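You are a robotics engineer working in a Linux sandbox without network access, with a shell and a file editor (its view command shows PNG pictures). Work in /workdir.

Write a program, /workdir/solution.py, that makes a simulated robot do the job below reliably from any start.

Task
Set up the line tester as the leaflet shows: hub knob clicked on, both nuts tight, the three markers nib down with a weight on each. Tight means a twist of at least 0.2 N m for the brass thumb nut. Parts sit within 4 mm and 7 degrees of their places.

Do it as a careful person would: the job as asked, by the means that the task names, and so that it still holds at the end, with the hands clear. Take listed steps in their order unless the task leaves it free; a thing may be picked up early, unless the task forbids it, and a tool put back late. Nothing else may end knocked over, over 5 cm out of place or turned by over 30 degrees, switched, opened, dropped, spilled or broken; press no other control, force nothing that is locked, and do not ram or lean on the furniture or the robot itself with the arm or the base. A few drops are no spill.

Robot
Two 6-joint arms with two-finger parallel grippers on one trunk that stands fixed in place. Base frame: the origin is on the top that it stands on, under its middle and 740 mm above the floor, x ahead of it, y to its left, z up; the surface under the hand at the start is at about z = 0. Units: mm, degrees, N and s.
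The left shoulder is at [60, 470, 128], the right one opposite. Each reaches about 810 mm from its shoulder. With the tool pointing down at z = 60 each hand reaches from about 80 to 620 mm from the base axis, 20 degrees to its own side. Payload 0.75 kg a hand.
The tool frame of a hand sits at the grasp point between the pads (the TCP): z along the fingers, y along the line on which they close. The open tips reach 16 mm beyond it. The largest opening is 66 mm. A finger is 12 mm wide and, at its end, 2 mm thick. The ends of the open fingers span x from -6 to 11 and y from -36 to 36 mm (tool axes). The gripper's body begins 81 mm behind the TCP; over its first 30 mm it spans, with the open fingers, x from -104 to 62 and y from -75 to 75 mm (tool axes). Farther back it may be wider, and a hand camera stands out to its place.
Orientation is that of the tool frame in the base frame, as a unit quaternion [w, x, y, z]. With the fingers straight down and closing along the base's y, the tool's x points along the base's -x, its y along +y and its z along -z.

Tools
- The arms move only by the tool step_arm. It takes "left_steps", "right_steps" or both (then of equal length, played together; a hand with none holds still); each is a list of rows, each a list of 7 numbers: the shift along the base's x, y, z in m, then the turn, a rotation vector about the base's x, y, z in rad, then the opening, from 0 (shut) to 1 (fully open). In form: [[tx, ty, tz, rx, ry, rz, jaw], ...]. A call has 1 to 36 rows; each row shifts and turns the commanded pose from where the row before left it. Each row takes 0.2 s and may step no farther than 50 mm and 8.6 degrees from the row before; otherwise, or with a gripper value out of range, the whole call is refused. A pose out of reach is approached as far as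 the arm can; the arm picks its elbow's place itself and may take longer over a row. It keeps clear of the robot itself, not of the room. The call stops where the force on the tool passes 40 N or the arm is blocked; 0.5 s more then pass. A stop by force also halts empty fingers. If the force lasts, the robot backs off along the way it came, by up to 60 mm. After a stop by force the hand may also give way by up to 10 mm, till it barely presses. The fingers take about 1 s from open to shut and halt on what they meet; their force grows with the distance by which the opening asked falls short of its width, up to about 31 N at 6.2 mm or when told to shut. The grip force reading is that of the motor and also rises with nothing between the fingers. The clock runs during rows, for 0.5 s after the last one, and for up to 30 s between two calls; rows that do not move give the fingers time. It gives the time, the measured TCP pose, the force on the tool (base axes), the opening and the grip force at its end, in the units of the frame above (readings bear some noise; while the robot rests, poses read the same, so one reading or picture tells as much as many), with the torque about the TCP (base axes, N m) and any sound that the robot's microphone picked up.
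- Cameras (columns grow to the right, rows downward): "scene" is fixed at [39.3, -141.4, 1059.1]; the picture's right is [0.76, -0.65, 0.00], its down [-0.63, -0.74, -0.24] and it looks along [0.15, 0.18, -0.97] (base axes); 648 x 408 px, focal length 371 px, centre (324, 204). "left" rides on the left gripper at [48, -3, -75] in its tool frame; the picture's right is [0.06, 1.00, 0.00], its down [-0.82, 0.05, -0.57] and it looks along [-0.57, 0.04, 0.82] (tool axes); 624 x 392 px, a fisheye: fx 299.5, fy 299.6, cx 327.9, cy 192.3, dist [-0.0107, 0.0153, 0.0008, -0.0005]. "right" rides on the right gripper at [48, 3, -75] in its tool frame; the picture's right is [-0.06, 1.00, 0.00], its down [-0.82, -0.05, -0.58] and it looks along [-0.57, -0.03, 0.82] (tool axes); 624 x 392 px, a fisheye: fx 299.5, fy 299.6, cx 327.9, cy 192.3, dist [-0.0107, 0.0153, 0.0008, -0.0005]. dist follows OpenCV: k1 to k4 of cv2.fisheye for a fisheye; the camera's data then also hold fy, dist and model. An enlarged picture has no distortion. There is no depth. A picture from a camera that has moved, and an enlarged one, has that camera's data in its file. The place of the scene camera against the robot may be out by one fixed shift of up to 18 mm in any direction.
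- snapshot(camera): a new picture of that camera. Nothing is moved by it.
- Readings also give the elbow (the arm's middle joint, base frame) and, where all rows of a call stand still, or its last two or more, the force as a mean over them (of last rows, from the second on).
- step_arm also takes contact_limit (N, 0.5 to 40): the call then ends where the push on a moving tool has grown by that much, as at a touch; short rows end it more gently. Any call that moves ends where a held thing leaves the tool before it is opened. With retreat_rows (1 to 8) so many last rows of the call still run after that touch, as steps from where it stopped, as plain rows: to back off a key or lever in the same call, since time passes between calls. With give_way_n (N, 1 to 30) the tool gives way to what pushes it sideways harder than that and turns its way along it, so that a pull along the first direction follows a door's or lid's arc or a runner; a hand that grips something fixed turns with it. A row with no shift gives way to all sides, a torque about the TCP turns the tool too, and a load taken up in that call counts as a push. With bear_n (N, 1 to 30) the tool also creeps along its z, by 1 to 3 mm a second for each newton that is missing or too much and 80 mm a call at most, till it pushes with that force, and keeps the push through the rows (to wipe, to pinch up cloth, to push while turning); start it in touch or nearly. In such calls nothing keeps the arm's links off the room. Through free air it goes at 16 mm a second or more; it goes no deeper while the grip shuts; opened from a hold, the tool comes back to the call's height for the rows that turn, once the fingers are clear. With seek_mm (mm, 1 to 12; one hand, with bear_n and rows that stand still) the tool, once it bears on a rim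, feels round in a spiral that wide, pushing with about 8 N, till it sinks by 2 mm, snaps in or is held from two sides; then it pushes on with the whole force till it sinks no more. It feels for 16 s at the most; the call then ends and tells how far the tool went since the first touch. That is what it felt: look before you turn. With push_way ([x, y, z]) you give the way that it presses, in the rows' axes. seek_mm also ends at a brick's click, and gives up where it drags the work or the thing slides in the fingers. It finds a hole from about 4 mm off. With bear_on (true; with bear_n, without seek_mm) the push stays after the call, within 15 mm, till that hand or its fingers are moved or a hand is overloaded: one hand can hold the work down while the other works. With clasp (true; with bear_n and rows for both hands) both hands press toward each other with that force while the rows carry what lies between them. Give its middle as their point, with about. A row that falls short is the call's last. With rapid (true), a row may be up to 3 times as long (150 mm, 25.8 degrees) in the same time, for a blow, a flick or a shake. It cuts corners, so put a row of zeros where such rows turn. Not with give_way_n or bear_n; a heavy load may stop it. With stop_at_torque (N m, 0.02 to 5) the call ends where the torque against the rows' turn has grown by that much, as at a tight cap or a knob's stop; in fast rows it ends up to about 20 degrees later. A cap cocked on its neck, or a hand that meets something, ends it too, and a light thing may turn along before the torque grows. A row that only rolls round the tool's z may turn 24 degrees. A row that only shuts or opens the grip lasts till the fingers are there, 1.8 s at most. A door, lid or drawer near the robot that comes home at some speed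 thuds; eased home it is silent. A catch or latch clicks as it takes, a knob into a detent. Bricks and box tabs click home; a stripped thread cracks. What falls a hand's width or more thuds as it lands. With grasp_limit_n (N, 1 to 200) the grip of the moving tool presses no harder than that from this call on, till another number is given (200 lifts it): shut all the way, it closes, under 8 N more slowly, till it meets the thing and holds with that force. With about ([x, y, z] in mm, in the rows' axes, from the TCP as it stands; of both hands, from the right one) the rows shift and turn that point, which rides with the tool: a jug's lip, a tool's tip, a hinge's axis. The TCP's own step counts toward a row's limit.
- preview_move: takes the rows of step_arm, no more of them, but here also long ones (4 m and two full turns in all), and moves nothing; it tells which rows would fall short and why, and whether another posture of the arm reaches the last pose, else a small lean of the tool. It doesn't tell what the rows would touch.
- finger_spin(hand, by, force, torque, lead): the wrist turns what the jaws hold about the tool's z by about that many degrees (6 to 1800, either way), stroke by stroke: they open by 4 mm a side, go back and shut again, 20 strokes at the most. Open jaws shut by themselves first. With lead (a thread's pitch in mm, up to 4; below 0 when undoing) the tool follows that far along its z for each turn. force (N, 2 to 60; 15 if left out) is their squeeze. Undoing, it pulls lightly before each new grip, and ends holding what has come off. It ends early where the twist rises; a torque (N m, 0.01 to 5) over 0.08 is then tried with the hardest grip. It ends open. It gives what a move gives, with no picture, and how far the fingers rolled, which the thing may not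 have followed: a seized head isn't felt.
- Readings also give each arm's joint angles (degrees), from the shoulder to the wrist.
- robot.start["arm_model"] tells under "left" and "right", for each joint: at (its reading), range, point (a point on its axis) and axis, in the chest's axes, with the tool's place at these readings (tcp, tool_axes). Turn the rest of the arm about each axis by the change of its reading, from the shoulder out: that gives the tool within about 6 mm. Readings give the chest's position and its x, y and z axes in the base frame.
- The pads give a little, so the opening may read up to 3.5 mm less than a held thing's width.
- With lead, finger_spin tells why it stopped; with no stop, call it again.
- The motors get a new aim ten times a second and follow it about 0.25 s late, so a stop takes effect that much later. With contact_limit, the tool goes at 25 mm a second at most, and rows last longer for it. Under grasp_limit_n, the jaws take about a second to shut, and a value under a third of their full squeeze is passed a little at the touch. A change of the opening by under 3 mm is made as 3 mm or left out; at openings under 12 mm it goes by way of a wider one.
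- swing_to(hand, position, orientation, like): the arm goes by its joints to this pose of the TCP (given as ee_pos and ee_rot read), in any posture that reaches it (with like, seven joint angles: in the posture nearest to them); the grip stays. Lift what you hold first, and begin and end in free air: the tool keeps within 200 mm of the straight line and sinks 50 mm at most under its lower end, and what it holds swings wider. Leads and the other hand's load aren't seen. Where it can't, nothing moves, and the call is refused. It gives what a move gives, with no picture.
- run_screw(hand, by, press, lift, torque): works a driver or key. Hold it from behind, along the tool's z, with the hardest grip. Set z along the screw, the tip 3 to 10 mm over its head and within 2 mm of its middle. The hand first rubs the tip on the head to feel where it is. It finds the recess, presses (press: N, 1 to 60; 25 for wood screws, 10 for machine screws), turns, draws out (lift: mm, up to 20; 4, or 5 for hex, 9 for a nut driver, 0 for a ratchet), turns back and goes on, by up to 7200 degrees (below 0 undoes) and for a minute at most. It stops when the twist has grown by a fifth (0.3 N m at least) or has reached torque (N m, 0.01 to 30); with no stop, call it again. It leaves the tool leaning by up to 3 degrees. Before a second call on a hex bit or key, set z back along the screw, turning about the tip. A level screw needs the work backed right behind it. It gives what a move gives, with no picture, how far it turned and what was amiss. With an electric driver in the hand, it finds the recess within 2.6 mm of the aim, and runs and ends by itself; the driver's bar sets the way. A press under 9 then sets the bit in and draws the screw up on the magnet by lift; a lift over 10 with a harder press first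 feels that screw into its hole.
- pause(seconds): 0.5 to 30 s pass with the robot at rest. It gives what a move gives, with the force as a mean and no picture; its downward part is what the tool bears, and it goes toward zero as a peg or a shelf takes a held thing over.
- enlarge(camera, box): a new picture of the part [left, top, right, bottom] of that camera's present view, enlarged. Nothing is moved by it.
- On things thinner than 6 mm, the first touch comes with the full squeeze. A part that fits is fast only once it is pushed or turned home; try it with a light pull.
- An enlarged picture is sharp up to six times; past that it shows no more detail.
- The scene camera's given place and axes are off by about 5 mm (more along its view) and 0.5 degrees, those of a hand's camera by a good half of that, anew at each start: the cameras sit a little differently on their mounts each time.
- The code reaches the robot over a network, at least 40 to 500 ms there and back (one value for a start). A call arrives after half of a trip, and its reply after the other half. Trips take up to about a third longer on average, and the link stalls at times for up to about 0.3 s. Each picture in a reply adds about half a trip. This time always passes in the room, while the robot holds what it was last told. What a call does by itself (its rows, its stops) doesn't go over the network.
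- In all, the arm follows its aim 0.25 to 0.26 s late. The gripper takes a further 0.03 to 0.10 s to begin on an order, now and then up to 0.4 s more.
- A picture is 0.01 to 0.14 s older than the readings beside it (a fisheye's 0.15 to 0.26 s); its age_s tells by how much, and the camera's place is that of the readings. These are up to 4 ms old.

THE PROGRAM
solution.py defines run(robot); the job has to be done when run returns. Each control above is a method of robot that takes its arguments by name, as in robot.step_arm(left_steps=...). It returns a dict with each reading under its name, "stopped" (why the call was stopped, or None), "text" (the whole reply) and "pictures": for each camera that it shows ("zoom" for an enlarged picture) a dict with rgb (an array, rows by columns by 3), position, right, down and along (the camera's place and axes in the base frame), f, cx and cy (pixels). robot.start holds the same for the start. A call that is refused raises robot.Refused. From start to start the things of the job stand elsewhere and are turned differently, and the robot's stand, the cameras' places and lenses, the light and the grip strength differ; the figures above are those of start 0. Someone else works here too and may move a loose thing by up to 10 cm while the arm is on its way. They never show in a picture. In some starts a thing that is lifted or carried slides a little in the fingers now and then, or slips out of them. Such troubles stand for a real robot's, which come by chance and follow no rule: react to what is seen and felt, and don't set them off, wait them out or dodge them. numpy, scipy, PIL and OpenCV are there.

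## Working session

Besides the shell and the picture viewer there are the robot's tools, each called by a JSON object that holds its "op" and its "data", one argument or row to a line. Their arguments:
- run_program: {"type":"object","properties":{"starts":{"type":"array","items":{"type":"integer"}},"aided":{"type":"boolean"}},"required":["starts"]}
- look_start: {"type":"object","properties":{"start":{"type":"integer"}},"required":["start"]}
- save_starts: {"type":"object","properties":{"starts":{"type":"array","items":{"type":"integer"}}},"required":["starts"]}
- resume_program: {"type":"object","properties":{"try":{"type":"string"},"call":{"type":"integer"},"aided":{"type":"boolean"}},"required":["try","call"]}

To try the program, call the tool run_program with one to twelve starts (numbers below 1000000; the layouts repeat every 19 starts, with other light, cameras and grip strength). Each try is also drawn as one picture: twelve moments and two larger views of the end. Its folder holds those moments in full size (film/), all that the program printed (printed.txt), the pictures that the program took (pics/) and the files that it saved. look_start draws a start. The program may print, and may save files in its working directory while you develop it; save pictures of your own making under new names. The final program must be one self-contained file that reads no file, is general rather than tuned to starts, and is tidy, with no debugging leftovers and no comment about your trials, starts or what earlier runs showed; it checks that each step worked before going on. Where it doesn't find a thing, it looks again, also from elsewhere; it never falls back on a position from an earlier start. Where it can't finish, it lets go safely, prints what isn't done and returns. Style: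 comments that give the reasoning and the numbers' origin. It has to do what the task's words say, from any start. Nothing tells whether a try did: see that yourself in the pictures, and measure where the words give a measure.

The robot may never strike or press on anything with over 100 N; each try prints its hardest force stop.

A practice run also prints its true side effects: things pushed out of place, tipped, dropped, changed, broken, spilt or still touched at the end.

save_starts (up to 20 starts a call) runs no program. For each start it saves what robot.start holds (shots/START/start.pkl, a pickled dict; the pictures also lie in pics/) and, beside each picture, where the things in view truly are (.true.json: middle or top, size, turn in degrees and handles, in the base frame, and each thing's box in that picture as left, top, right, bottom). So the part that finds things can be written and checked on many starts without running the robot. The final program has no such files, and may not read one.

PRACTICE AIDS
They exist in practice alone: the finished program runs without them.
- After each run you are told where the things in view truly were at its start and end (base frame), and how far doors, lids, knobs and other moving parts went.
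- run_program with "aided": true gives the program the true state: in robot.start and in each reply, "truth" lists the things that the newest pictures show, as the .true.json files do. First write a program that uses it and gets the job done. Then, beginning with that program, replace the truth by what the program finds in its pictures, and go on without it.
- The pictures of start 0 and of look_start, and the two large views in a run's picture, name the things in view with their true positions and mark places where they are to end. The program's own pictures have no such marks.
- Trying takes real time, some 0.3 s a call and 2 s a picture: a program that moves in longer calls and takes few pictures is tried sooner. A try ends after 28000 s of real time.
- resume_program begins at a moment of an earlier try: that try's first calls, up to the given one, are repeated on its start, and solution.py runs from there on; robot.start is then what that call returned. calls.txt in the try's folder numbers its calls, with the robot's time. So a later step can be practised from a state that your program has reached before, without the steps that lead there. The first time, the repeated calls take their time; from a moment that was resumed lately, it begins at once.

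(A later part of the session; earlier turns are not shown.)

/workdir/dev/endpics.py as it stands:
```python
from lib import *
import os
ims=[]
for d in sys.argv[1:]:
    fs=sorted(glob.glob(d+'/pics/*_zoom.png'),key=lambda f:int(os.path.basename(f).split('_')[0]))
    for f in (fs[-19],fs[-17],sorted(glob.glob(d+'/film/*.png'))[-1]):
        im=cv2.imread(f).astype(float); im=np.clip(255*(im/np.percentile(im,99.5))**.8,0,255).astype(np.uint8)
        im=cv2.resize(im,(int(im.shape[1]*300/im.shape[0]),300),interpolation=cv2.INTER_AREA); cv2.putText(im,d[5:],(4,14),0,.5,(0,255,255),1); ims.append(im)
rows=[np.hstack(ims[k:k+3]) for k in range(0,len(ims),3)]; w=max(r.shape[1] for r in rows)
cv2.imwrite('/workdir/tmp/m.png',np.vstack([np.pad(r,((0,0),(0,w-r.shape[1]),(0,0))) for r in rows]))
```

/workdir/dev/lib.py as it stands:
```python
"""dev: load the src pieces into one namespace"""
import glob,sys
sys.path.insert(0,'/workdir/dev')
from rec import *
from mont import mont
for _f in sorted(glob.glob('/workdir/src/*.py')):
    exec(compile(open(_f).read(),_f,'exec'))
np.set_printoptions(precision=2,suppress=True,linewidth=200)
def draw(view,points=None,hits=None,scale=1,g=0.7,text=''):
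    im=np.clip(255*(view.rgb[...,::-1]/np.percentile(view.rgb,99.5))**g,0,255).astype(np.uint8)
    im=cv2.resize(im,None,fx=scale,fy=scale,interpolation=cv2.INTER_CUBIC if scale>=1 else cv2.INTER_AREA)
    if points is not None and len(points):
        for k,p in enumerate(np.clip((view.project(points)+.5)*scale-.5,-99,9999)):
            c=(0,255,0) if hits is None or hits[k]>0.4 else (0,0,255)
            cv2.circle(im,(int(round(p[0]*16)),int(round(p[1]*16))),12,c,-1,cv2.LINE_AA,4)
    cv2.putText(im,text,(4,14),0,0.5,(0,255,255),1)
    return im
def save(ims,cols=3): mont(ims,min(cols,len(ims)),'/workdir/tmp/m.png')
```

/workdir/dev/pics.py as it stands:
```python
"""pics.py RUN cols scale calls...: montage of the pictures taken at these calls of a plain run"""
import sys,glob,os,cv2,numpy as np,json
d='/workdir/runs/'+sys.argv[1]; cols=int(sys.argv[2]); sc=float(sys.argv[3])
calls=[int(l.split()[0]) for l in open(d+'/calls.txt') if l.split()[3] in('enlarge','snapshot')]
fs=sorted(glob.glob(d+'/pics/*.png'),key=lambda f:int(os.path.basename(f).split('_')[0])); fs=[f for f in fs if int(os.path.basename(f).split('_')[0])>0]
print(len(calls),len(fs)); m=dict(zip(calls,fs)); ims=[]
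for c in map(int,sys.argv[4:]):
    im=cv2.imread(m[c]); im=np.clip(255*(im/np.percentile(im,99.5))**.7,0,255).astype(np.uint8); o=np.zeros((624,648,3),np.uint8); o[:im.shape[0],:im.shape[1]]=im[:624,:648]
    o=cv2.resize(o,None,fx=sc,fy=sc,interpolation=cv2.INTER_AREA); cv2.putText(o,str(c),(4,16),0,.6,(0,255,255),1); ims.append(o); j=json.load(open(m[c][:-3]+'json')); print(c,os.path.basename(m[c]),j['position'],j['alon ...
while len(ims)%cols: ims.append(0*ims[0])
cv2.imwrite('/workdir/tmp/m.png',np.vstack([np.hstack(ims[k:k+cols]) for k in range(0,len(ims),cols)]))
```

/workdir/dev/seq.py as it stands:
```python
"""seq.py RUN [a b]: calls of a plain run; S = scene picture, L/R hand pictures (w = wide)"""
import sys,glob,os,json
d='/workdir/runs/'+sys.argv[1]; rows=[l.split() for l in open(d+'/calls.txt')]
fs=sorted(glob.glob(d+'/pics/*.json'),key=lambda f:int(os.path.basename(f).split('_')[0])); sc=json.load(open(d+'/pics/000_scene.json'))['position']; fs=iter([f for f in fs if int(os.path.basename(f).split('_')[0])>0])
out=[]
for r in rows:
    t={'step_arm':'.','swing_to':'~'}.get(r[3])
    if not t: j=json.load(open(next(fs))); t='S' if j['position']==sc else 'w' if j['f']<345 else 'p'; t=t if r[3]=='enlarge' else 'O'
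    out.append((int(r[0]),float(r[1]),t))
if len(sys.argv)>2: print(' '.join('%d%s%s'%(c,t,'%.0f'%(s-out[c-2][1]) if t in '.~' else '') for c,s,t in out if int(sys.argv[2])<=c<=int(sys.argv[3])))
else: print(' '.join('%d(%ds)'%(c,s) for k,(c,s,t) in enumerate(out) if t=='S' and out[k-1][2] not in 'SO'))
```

View /workdir/runs/052_start85/film.png

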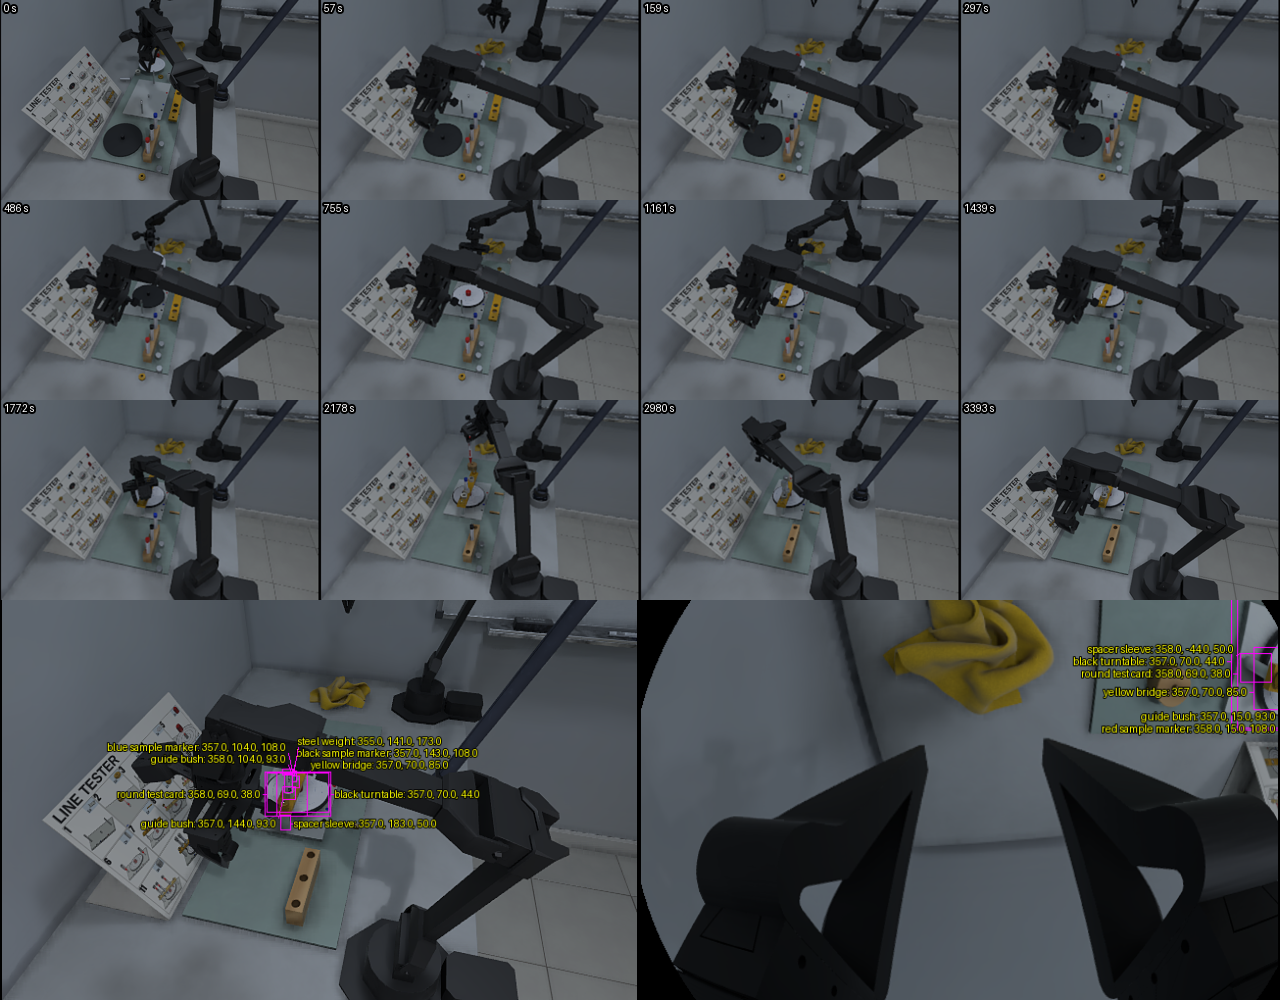

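{"op": "run_program", "data": {
  "starts": [87,88,89,90]
}}

```text
start 87: the program ran to its end; ended at 1915 s after 893 calls; force stops 0; side effects: none; picture: runs/053_start87/film.png
truly, at the start (base frame, mm): bearing ring middle [276.0, -249.0, 13.0], turned 41.0 degrees; black turntable middle [401.0, 240.0, 24.0], turned -90.0 degrees; round test card middle [409.0, -300.0, 40.0], turned -90.0 degrees; spacer sleeve middle [496.0, 6.0, 38.0], turned -54.0 degrees; spacer sleeve middle [281.0, -202.0, 38.0], turned -76.0 degrees; yellow bridge middle [209.0, -30.0, 25.0], turned -90.0 degrees; guide bush middle [404.0, -201.0, 23.0], turned -92.0 degrees; black sample marker middle [268.0, 245.0, 82.0], turned -90.0 degrees; steel weight middle [213.0, 272.0, 20.0], turned -143.0 degrees; guide bush middle [222.0, -347.0, 23.0], turned -24.0 degrees; blue sample marker middle [268.0, 185.0, 82.0], turned -90.0 degrees; steel weight middle [270.0, 377.0, 12.0], turned -175.0 degrees; guide bush middle [333.0, -202.0, 23.0], turned 24.0 degrees; red sample marker middle [268.0, 305.0, 82.0], turned -90.0 degrees; steel weight middle [336.0, 373.0, 12.0], turned -176.0 degrees; red hub knob middle [374.0, -390.0, 21.0], turned -7.0 degrees
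truly, at the end (base frame, mm): black turntable middle [357.0, -28.0, 44.0], turned 106.0 degrees; round test card middle [357.0, -28.0, 38.0], turned -5.0 degrees; spacer sleeve middle [355.0, 86.0, 50.0], turned -99.0 degrees; spacer sleeve middle [358.0, -142.0, 50.0], turned -75.0 degrees; yellow bridge middle [357.0, -28.0, 85.0], turned -89.0 degrees; guide bush middle [357.0, -82.0, 93.0], turned -106.0 degrees; black sample marker middle [354.0, 46.0, 108.0], turned 151.0 degrees; steel weight middle [357.0, 3.0, 173.0], turned 172.0 degrees; guide bush middle [355.0, 46.0, 93.0], turned 157.0 degrees; blue sample marker middle [356.0, 5.0, 108.0], turned 147.0 degrees; steel weight middle [353.0, 45.0, 173.0], turned -34.0 degrees; guide bush middle [356.0, 6.0, 93.0], turned 6.0 degrees; red sample marker middle [357.0, -82.0, 108.0], turned -146.0 degrees; steel weight middle [356.0, -81.0, 173.0], turned 140.0 degrees; red hub knob middle [357.0, -28.0, 51.0], turned 12.0 degrees; brass thumb nut middle [358.0, -142.0, 98.0], turned 96.0 degrees
A nut is tight: the wrist read 0.31 N m.
A nut is tight: the wrist read 0.33 N m.
Trouble: the blue marker is not where it was put.
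The line tester is set up.

start 88: the program ran to its end; ended at 3489 s after 1541 calls; force stops 0; side effects: none; picture: runs/053_start88/film.png
truly, at the start (base frame, mm): bearing ring middle [174.0, -217.0, 11.0], turned -69.0 degrees; black turntable middle [407.0, 255.0, 24.0], turned 171.0 degrees; round test card middle [409.0, -300.0, 40.0], turned -90.0 degrees; spacer sleeve middle [224.0, -423.0, 29.0], turned -152.0 degrees; spacer sleeve middle [325.0, -440.0, 10.0], turned -1.0 degrees; yellow bridge middle [209.0, -30.0, 25.0], turned -90.0 degrees; guide bush middle [334.0, -207.0, 23.0], turned 89.0 degrees; black sample marker middle [268.0, 245.0, 82.0], turned -90.0 degrees; steel weight middle [207.0, 322.0, 20.0], turned -177.0 degrees; guide bush middle [285.0, -218.0, 23.0], turned 3.0 degrees; blue sample marker middle [268.0, 186.0, 82.0], turned -90.0 degrees; steel weight middle [214.0, 184.0, 20.0], turned 82.0 degrees; guide bush middle [187.0, -334.0, 23.0], turned -83.0 degrees; red sample marker middle [268.0, 305.0, 82.0], turned -90.0 degrees; steel weight middle [277.0, 148.0, 20.0], turned -6.0 degrees; red hub knob middle [296.0, -277.0, 21.0], turned 162.0 degrees
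truly, at the end (base frame, mm): black turntable middle [356.0, -30.0, 44.0], turned -10.0 degrees; round test card middle [357.0, -31.0, 38.0], turned -6.0 degrees; spacer sleeve middle [355.0, -144.0, 50.0], turned 75.0 degrees; yellow bridge middle [356.0, -30.0, 85.0], turned -91.0 degrees; guide bush middle [356.0, 4.0, 93.0], turned 47.0 degrees; black sample marker middle [358.0, 44.0, 108.0], turned 12.0 degrees; steel weight middle [359.0, 44.0, 173.0], turned -74.0 degrees; guide bush middle [356.0, -85.0, 93.0], turned -32.0 degrees; blue sample marker middle [357.0, 5.0, 108.0], turned 46.0 degrees; steel weight middle [358.0, -86.0, 173.0], turned -22.0 degrees; guide bush middle [357.0, 44.0, 93.0], turned 133.0 degrees; red sample marker middle [356.0, -85.0, 108.0], turned 0.0 degrees; steel weight middle [359.0, 5.0, 173.0], turned -157.0 degrees; red hub knob middle [356.0, -30.0, 51.0], turned 102.0 degrees; brass thumb nut middle [355.0, -145.0, 98.0], turned 29.0 degrees; brass thumb nut middle [357.0, 83.0, 98.0], turned 5.0 degrees
Trouble: the right arm stopped: stopped in row 6 (right hand): the held thing left the tool; the commanded pose is now the measured one.
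Trouble: the right arm stopped: stopped in row 8 (right hand): the held thing left the tool; the commanded pose is now the measured one.
A nut is tight: the wrist read 0.31 N m.
Trouble: the left arm stopped: stopped in row 9 (left hand): the held thing left the tool; the commanded pose is now the measured one.
Trouble: the left arm stopped: stopped in row 9 (left hand): the held thing left the tool; the commanded pose is now the measured one.
A nut is tight: the wrist read 0.33 N m.
Trouble: the bush does not go down onto its place.
The line tester is set up.

start 89: the program ran to its end; ended at 2218 s after 999 calls; force stops 0; side effects: none; picture: runs/053_start89/film.png
truly, at the start (base frame, mm): bearing ring middle [420.0, -399.0, 13.0], turned 133.0 degrees; black turntable middle [398.0, 265.0, 24.0], turned -173.0 degrees; round test card middle [409.0, -300.0, 40.0], turned -90.0 degrees; spacer sleeve middle [280.0, -423.0, 29.0], turned 79.0 degrees; spacer sleeve middle [291.0, -197.0, 38.0], turned 92.0 degrees; yellow bridge middle [209.0, -30.0, 25.0], turned -90.0 degrees; guide bush middle [211.0, -405.0, 23.0], turned -179.0 degrees; black sample marker middle [268.0, 245.0, 82.0], turned -90.0 degrees; steel weight middle [211.0, 305.0, 20.0], turned -90.0 degrees; guide bush middle [203.0, -202.0, 23.0], turned 61.0 degrees; blue sample marker middle [268.0, 185.0, 82.0], turned -90.0 degrees; steel weight middle [211.0, 245.0, 20.0], turned -90.0 degrees; guide bush middle [324.0, -367.0, 23.0], turned -25.0 degrees; red sample marker middle [268.0, 305.0, 82.0], turned -90.0 degrees; steel weight middle [211.0, 185.0, 20.0], turned -90.0 degrees; red hub knob middle [261.0, -338.0, 21.0], turned 21.0 degrees
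truly, at the end (base frame, mm): black turntable middle [355.0, -30.0, 44.0], turned 6.0 degrees; round test card middle [356.0, -31.0, 38.0], turned -89.0 degrees; spacer sleeve middle [356.0, 83.0, 50.0], turned -33.0 degrees; spacer sleeve middle [355.0, -145.0, 50.0], turned 91.0 degrees; yellow bridge middle [356.0, -31.0, 85.0], turned -91.0 degrees; guide bush middle [356.0, 43.0, 93.0], turned 59.0 degrees; black sample marker middle [356.0, 43.0, 108.0], turned -3.0 degrees; steel weight middle [354.0, 44.0, 173.0], turned 120.0 degrees; guide bush middle [356.0, 3.0, 93.0], turned -94.0 degrees; blue sample marker middle [356.0, 2.0, 108.0], turned 36.0 degrees; steel weight middle [354.0, -84.0, 173.0], turned 179.0 degrees; guide bush middle [355.0, -86.0, 93.0], turned 8.0 degrees; red sample marker middle [354.0, -85.0, 108.0], turned 1.0 degrees; steel weight middle [355.0, 1.0, 173.0], turned 134.0 degrees; red hub knob middle [355.0, -30.0, 51.0], turned -84.0 degrees; brass thumb nut middle [354.0, -144.0, 98.0], turned 61.0 degrees
A nut is tight: the wrist read 0.31 N m.
A nut is tight: the wrist read 0.31 N m.
Trouble: the blue marker is not where it was put.
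The line tester is set up.

start 90: the program ran to its end; ended at 1647 s after 736 calls; force stops 0; side effects: none; picture: runs/053_start90/film.png
truly, at the start (base frame, mm): bearing ring middle [390.0, -406.0, 13.0], turned 100.0 degrees; black turntable middle [419.0, 279.0, 24.0], turned 176.0 degrees; round test card middle [409.0, -300.0, 40.0], turned -90.0 degrees; spacer sleeve middle [484.0, -23.0, 38.0], turned 5.0 degrees; spacer sleeve middle [279.0, -333.0, 38.0], turned -142.0 degrees; yellow bridge middle [209.0, -30.0, 25.0], turned -90.0 degrees; guide bush middle [400.0, -198.0, 23.0], turned -154.0 degrees; black sample marker middle [268.0, 245.0, 82.0], turned -90.0 degrees; steel weight middle [227.0, 343.0, 20.0], turned 156.0 degrees; guide bush middle [183.0, -241.0, 23.0], turned -30.0 degrees; blue sample marker middle [268.0, 186.0, 82.0], turned -90.0 degrees; steel weight middle [211.0, 245.0, 20.0], turned -90.0 degrees; guide bush middle [330.0, -360.0, 23.0], turned -171.0 degrees; red sample marker middle [268.0, 305.0, 82.0], turned -90.0 degrees; steel weight middle [284.0, 133.0, 20.0], turned 166.0 degrees; red hub knob middle [233.0, -313.0, 21.0], turned 127.0 degrees
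truly, at the end (base frame, mm): black turntable middle [358.0, -29.0, 44.0], turned -5.0 degrees; round test card middle [358.0, -30.0, 38.0], turned -132.0 degrees; spacer sleeve middle [357.0, -143.0, 50.0], turned 123.0 degrees; spacer sleeve middle [357.0, 85.0, 50.0], turned 57.0 degrees; yellow bridge middle [357.0, -29.0, 85.0], turned -90.0 degrees; guide bush middle [357.0, 5.0, 93.0], turned 73.0 degrees; black sample marker middle [356.0, 45.0, 108.0], turned 105.0 degrees; steel weight middle [355.0, 45.0, 173.0], turned -70.0 degrees; guide bush middle [356.0, -84.0, 93.0], turned -44.0 degrees; blue sample marker middle [358.0, 4.0, 108.0], turned 47.0 degrees; steel weight middle [356.0, -86.0, 173.0], turned 179.0 degrees; guide bush middle [357.0, 45.0, 93.0], turned 84.0 degrees; red sample marker middle [356.0, -85.0, 108.0], turned -147.0 degrees; steel weight middle [360.0, 4.0, 173.0], turned 31.0 degrees; red hub knob middle [358.0, -29.0, 51.0], turned 141.0 degrees; brass thumb nut middle [357.0, -144.0, 98.0], turned 70.0 degrees
A nut is tight: the wrist read 0.32 N m.
A nut is tight: the wrist read 0.32 N m.
The line tester is set up.
```

```bash
cd /workdir
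for r in 87 89; do dev/py dev/seq.py 053_start$r; done; dev/py dev/swivel2.py 053; dev/py dev/endpics.py runs/053_*; cp tmp/m.png tmp/ends.png
```

```text
230(478s) 399(809s) 529(1056s) 642(1312s) 794(1648s) 861(1817s)
206(435s) 413(874s) 501(1060s) 614(1318s) 876(1896s) 966(2116s)
053_start87 3
  609 blue -22.1 0.88/67 | -23.0 0.93/44 -32.5 0.93/47 | go 626 0.30/41 True blue [0.51 0.59 1.28]
  659 red  -20.7 0.72/66 | -21.3 0.67/46 -39.2 0.68/78 | go 677 0.27/69 False yellow [1.37 1.12 0.73]
  687 grey -20.6 0.77/68 | -20.8 0.72/67 -35.9 0.77/43 | go 700 0.56/77 True grey [0.17 0.16 0.2 ]
053_start88 3
  1167 blue -20.7 0.91/70 | -21.3 0.84/49 -31.9 0.86/49 | go 1181 0.53/49 True blue [0.28 0.41 1.15]
  1191 red  -31.0 0.84/47 | -29.6 0.72/57 -38.6 0.69/90 | go 1209 0.73/45 True red [1.32 0.38 0.4 ]
  1221 grey -22.6 0.82/66 | -22.5 0.77/43 -34.9 0.46/75 | go 1234 0.74/45 True grey [0.34 0.35 0.39]
053_start89 3
  579 blue -25.0 0.87/62 | -25.5 0.94/44 -30.7 0.91/45 | go 593 0.30/38 True blue [0.36 0.46 1.16]
  762 red  -22.3 0.77/51 | -23.1 0.67/45 -38.9 0.68/70 | go 779 0.94/71 True red [1.38 0.45 0.48]
  790 grey -21.3 0.48/65 | -20.2 0.75/73 -27.2 0.75/59 | go 806 0.79/71 True grey [0.44 0.42 0.48]
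053_start90 3
  569 blue -21.5 0.98/52 | -21.7 0.97/49 -33.5 0.56/84 | go 587 0.84/55 True blue [0.35 0.44 1.16]
  595 red  -32.8 0.63/76 | -38.9 0.80/85 -41.6 0.72/87 | go 610 0.81/84 True red [1.34 0.43 0.46]
  620 grey -19.3 0.89/76 | -19.1 0.79/74 -34.9 0.69/50 | go 633 0.60/75 True grey [0.21 0.24 0.28]
```

View /workdir/tmp/ends.png

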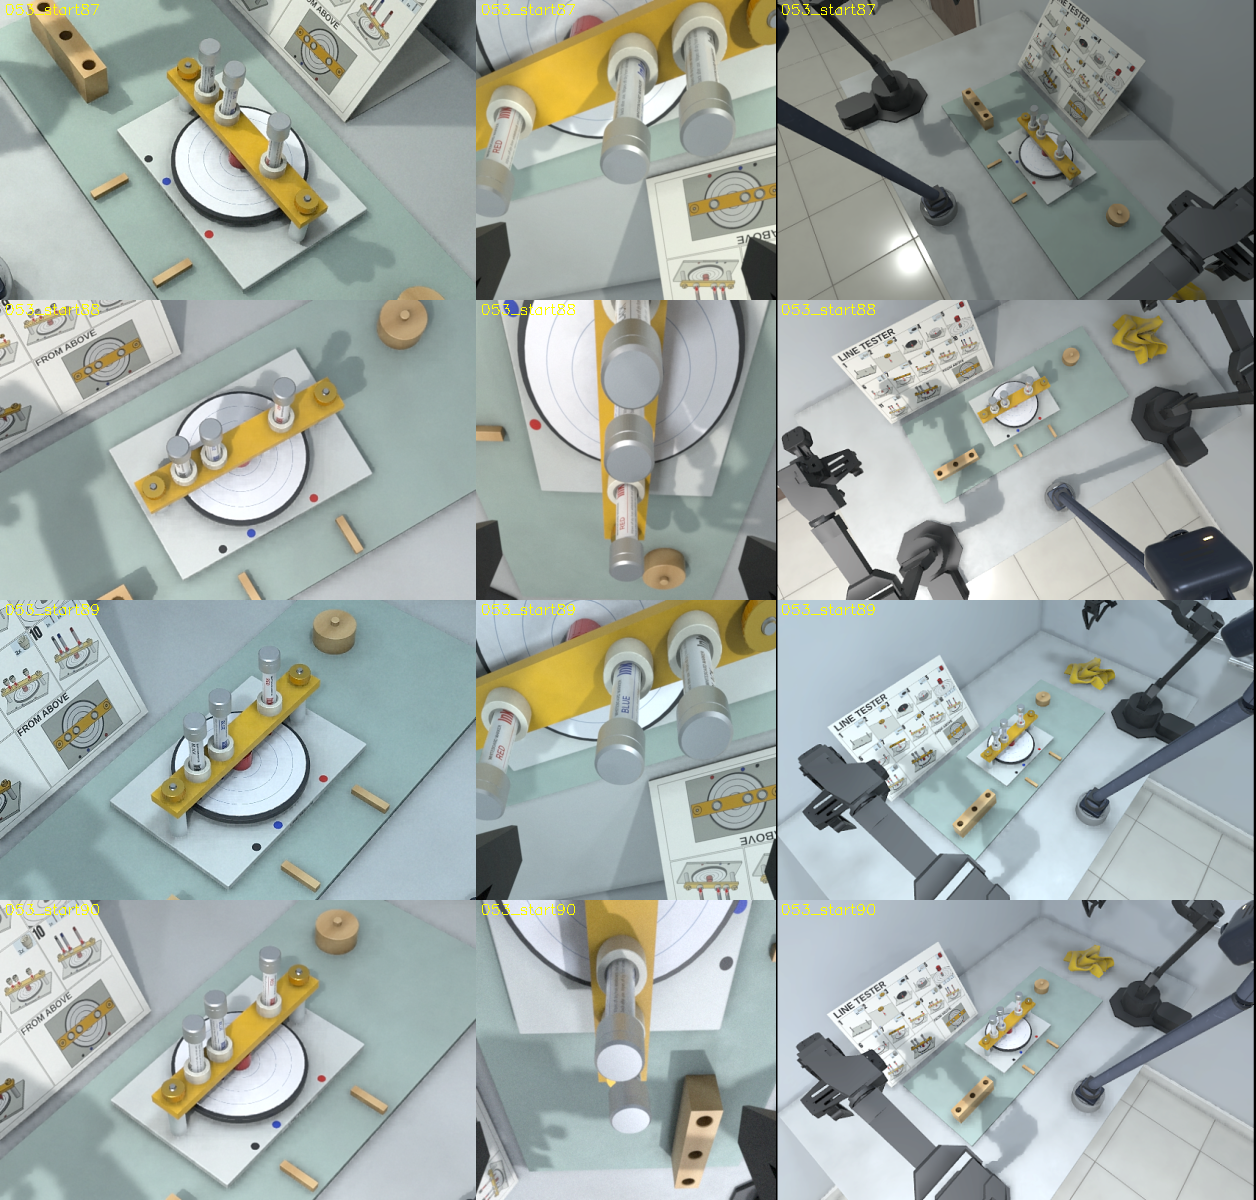

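```bash
cd /workdir; dev/py dev/seq.py 053_start87 603 660; echo; dev/py dev/seq.py 053_start89 573 630;  echo; dev/py dev/seq.py 053_start89 690 762
```

```text
603w 604p 605.2 606.2 607.1 608.3 609p 610.7 611w 612p 613p 614.2 615.2 616.3 617.3 618.2 619.3 620.3 621.3 622.2 623.8 624.7 625w 626p 627.2 628w 629p 630p 631.3 632.2 633.2 634.2 635.2 636.1 637.3 638p 639.2 640.8 641.1 642S 643.8 644w 645p 646.6 647w 648p 649.4 650w 651p 652.8 653w 654p 655.3 656.2 657.1 658.3 659p 660.8

573w 574p 575.3 576.2 577.1 578.3 579p 580.7 581w 582p 583p 584.2 585.2 586.2 587.3 588.3 589.3 590.2 591.2 592w 593p 594p 595.2 596.2 597.3 598.3 599.3 600.3 601.3 602.2 603.2 604.3 605.3 606.3 607.2 608.1 609.3 610p 611.2 612.8 613.2 614S 615.8 616w 617p 618.6 619w 620p 621.4 622w 623p 624.6 625.7 626w 627p 628p 629p 630.5

690p 691p 692.8 693.1 694w 695p 696p 697p 698.7 699O 700S 701S 702S 703S 704.24 705w 706p 707.8 708.2 709w 710p 711.6 712w 713p 714.19 715w 716p 717.8 718.2 719w 720p 721.8 722.2 723w 724p 725.14 726.2 727.8 728.3 729w 730w 731.2 732.3 733.3 734.2 735.1 736.2 737w 738.9 739.6 740w 741w 742p 743.3 744.2 745.3 746.2 747.2 748.2 749.1 750.3 751p 752.8 753.4 754w 755p 756.3 757.3 758.2 759.3 760.1 761.3 762p
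```

```bash
cd /workdir; dev/py dev/pics.py 053_start87 5 0.4 629 638 645 648 651 >/dev/null; cp tmp/m.png tmp/a.png; dev/py dev/pics.py 053_start89 5 0.4 593 610 617 620 623 730 737 741 742 751; python3 -c "
import cv2,numpy as np
cv2.imwrite('tmp/m.png',np.vstack([cv2.imread('tmp/a.png'),cv2.imread('tmp/m.png')]))"
```

```text
348 348
593 646_zoom.png [355.6, 3.0, 346.2] [-0.1519, 0.0309, -0.9879]
610 663_zoom.png [356.5, 3.3, 305.5] [-0.1586, 0.0384, -0.9866]
617 671_zoom.png [205.3, 66.7, 315.4] [0.8189, -0.3121, -0.4816]
620 674_zoom.png [366.0, 161.9, 314.7] [0.0109, -0.8657, -0.5003]
623 677_zoom.png [272.6, 137.5, 313.2] [0.5009, -0.7151, -0.4877]
730 786_zoom.png [232.0, -25.5, 148.7] [-0.0327, -0.0689, -0.9971]
737 793_zoom.png [229.3, -28.0, 145.5] [-0.0258, -0.0717, -0.9971]
741 797_zoom.png [372.1, -89.9, 247.7] [-0.1985, 0.9801, 0.0104]
742 798_zoom.png [372.1, -89.9, 247.7] [-0.1985, 0.9801, 0.0104]
751 807_zoom.png [370.2, -87.2, 204.4] [-0.2173, 0.976, 0.0153]
```

View /workdir/tmp/m.png

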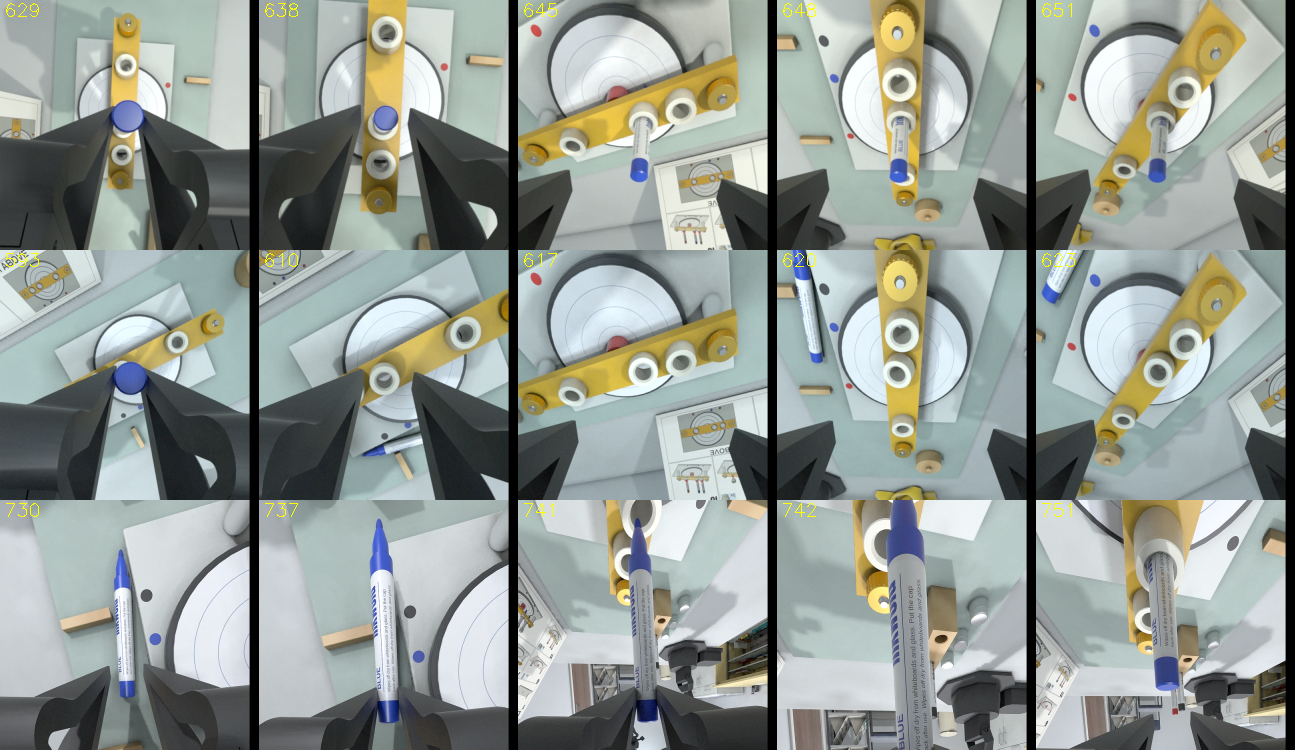

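```bash
cd /workdir
cmp solution.py tmp/solution_052.py && echo same
```

```text
same
```

{"op": "run_program", "data": {
  "starts": [91,92]
}}

```text
start 91: the program ran to its end; ended at 2061 s after 928 calls; force stops 0; side effects: none; picture: runs/054_start91/film.png
truly, at the start (base frame, mm): bearing ring middle [279.0, -275.0, 13.0], turned -90.0 degrees; black turntable middle [401.0, 340.0, 24.0], turned -90.0 degrees; round test card middle [409.0, -200.0, 40.0], turned -90.0 degrees; spacer sleeve middle [266.0, -210.0, 38.0], turned 12.0 degrees; spacer sleeve middle [408.0, -323.0, 29.0], turned 179.0 degrees; yellow bridge middle [209.0, 70.0, 25.0], turned -90.0 degrees; guide bush middle [214.0, -105.0, 23.0], turned -90.0 degrees; black sample marker middle [268.0, 345.0, 82.0], turned -90.0 degrees; steel weight middle [299.0, 477.0, 13.0], turned -178.0 degrees; guide bush middle [326.0, -259.0, 23.0], turned 174.0 degrees; blue sample marker middle [268.0, 286.0, 82.0], turned -90.0 degrees; steel weight middle [211.0, 345.0, 20.0], turned -90.0 degrees; guide bush middle [214.0, -219.0, 23.0], turned -90.0 degrees; red sample marker middle [268.0, 405.0, 82.0], turned -90.0 degrees; steel weight middle [211.0, 285.0, 20.0], turned -90.0 degrees; red hub knob middle [186.0, -322.0, 17.0], turned -65.0 degrees
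truly, at the end (base frame, mm): bearing ring middle [356.0, 71.0, 25.0], turned 120.0 degrees; black turntable middle [356.0, 71.0, 44.0], turned -136.0 degrees; round test card middle [357.0, 71.0, 38.0], turned -130.0 degrees; spacer sleeve middle [358.0, -43.0, 50.0], turned -158.0 degrees; spacer sleeve middle [355.0, 186.0, 50.0], turned 105.0 degrees; yellow bridge middle [356.0, 72.0, 85.0], turned -89.0 degrees; guide bush middle [356.0, 105.0, 93.0], turned -135.0 degrees; black sample marker middle [355.0, 145.0, 108.0], turned -116.0 degrees; steel weight middle [354.0, 145.0, 173.0], turned 30.0 degrees; guide bush middle [355.0, 145.0, 93.0], turned 66.0 degrees; blue sample marker middle [355.0, 106.0, 108.0], turned 47.0 degrees; steel weight middle [356.0, 14.0, 173.0], turned 122.0 degrees; guide bush middle [357.0, 16.0, 93.0], turned 165.0 degrees; red sample marker middle [357.0, 15.0, 108.0], turned 28.0 degrees; steel weight middle [354.0, 107.0, 173.0], turned -135.0 degrees; red hub knob middle [356.0, 71.0, 51.0], turned 47.0 degrees
A nut is tight: the wrist read 0.31 N m.
A nut is tight: the wrist read 0.31 N m.
The line tester is set up.

start 92: the program ran to its end; ended at 1740 s after 794 calls; force stops 0; side effects: none; picture: runs/054_start92/film.png
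truly, at the start (base frame, mm): bearing ring middle [299.0, -307.0, 13.0], turned 37.0 degrees; black turntable middle [378.0, 312.0, 24.0], turned -178.0 degrees; round test card middle [409.0, -200.0, 40.0], turned -90.0 degrees; spacer sleeve middle [137.0, -103.0, 10.0], turned 88.0 degrees; spacer sleeve middle [255.0, -189.0, 38.0], turned 1.0 degrees; yellow bridge middle [209.0, 70.0, 25.0], turned -90.0 degrees; guide bush middle [320.0, -112.0, 23.0], turned 88.0 degrees; black sample marker middle [268.0, 345.0, 82.0], turned -90.0 degrees; steel weight middle [218.0, 424.0, 20.0], turned 5.0 degrees; guide bush middle [230.0, -102.0, 23.0], turned -154.0 degrees; blue sample marker middle [268.0, 285.0, 82.0], turned -90.0 degrees; steel weight middle [211.0, 345.0, 20.0], turned -90.0 degrees; guide bush middle [239.0, -306.0, 23.0], turned 37.0 degrees; red sample marker middle [268.0, 405.0, 82.0], turned -90.0 degrees; steel weight middle [345.0, 466.0, 12.0], turned -178.0 degrees; red hub knob middle [188.0, -305.0, 21.0], turned -172.0 degrees
truly, at the end (base frame, mm): bearing ring middle [355.0, 70.0, 25.0], turned -36.0 degrees; black turntable middle [355.0, 69.0, 44.0], turned 167.0 degrees; round test card middle [356.0, 69.0, 38.0], turned -23.0 degrees; spacer sleeve middle [355.0, 183.0, 50.0], turned -150.0 degrees; spacer sleeve middle [356.0, -44.0, 50.0], turned -149.0 degrees; yellow bridge middle [355.0, 69.0, 85.0], turned -90.0 degrees; guide bush middle [355.0, 102.0, 93.0], turned -3.0 degrees; black sample marker middle [355.0, 143.0, 108.0], turned 3.0 degrees; steel weight middle [354.0, 15.0, 173.0], turned 124.0 degrees; guide bush middle [355.0, 14.0, 93.0], turned 42.0 degrees; blue sample marker middle [355.0,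 102.0, 108.0], turned 45.0 degrees; steel weight middle [355.0, 101.0, 173.0], turned -135.0 degrees; guide bush middle [356.0, 143.0, 93.0], turned -126.0 degrees; red sample marker middle [355.0, 15.0, 108.0], turned 72.0 degrees; steel weight middle [354.0, 143.0, 173.0], turned -18.0 degrees; red hub knob middle [355.0, 69.0, 51.0], turned -79.0 degrees
A nut is tight: the wrist read 0.31 N m.
A nut is tight: the wrist read 0.30 N m.
The line tester is set up.
```

```bash
cd /workdir; cmp solution.py tmp/solution_052.py && echo same; grep -nE "open\(|pickle|truth|imwrite|start [0-9]|\btr(y|ies) [0-9]|trial" solution.py; grep -nE "^(import|from) " solution.py; dev/py dev/endpics.py runs/054_*
```

```text
same
1:import collections
2:import contextlib
3:import copy
4:import functools
5:import itertools
6:import re
8:import cv2
9:import numpy as np
10:from scipy import ndimage
11:from scipy.spatial import ConvexHull
12:from scipy.spatial.transform import Rotation
```

View /workdir/tmp/m.png

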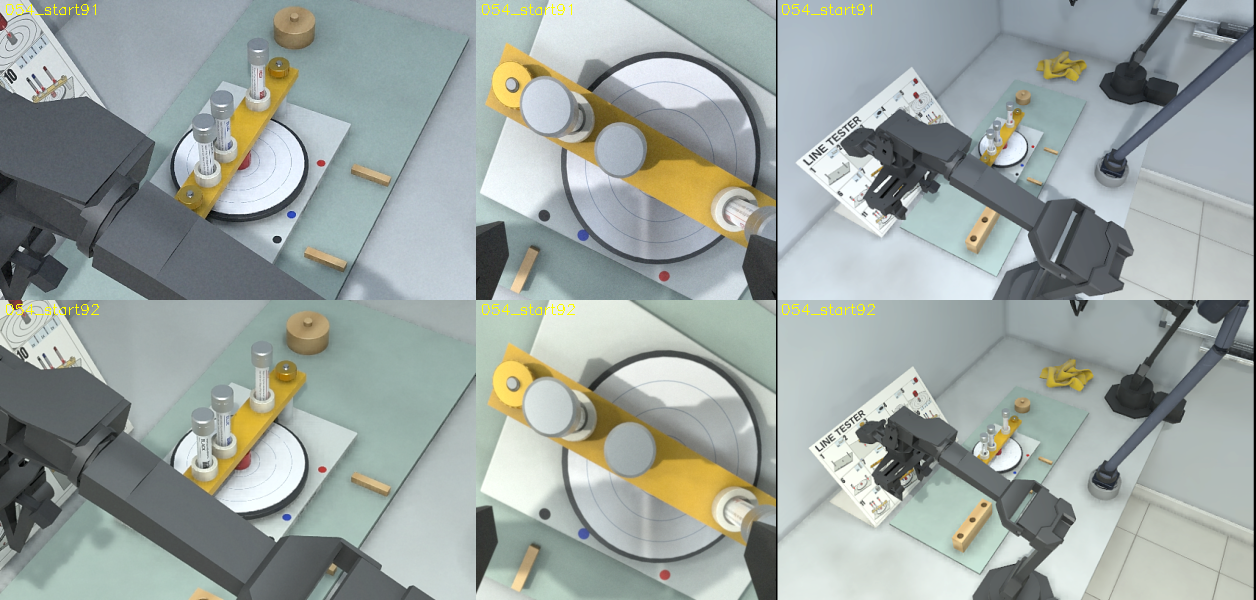

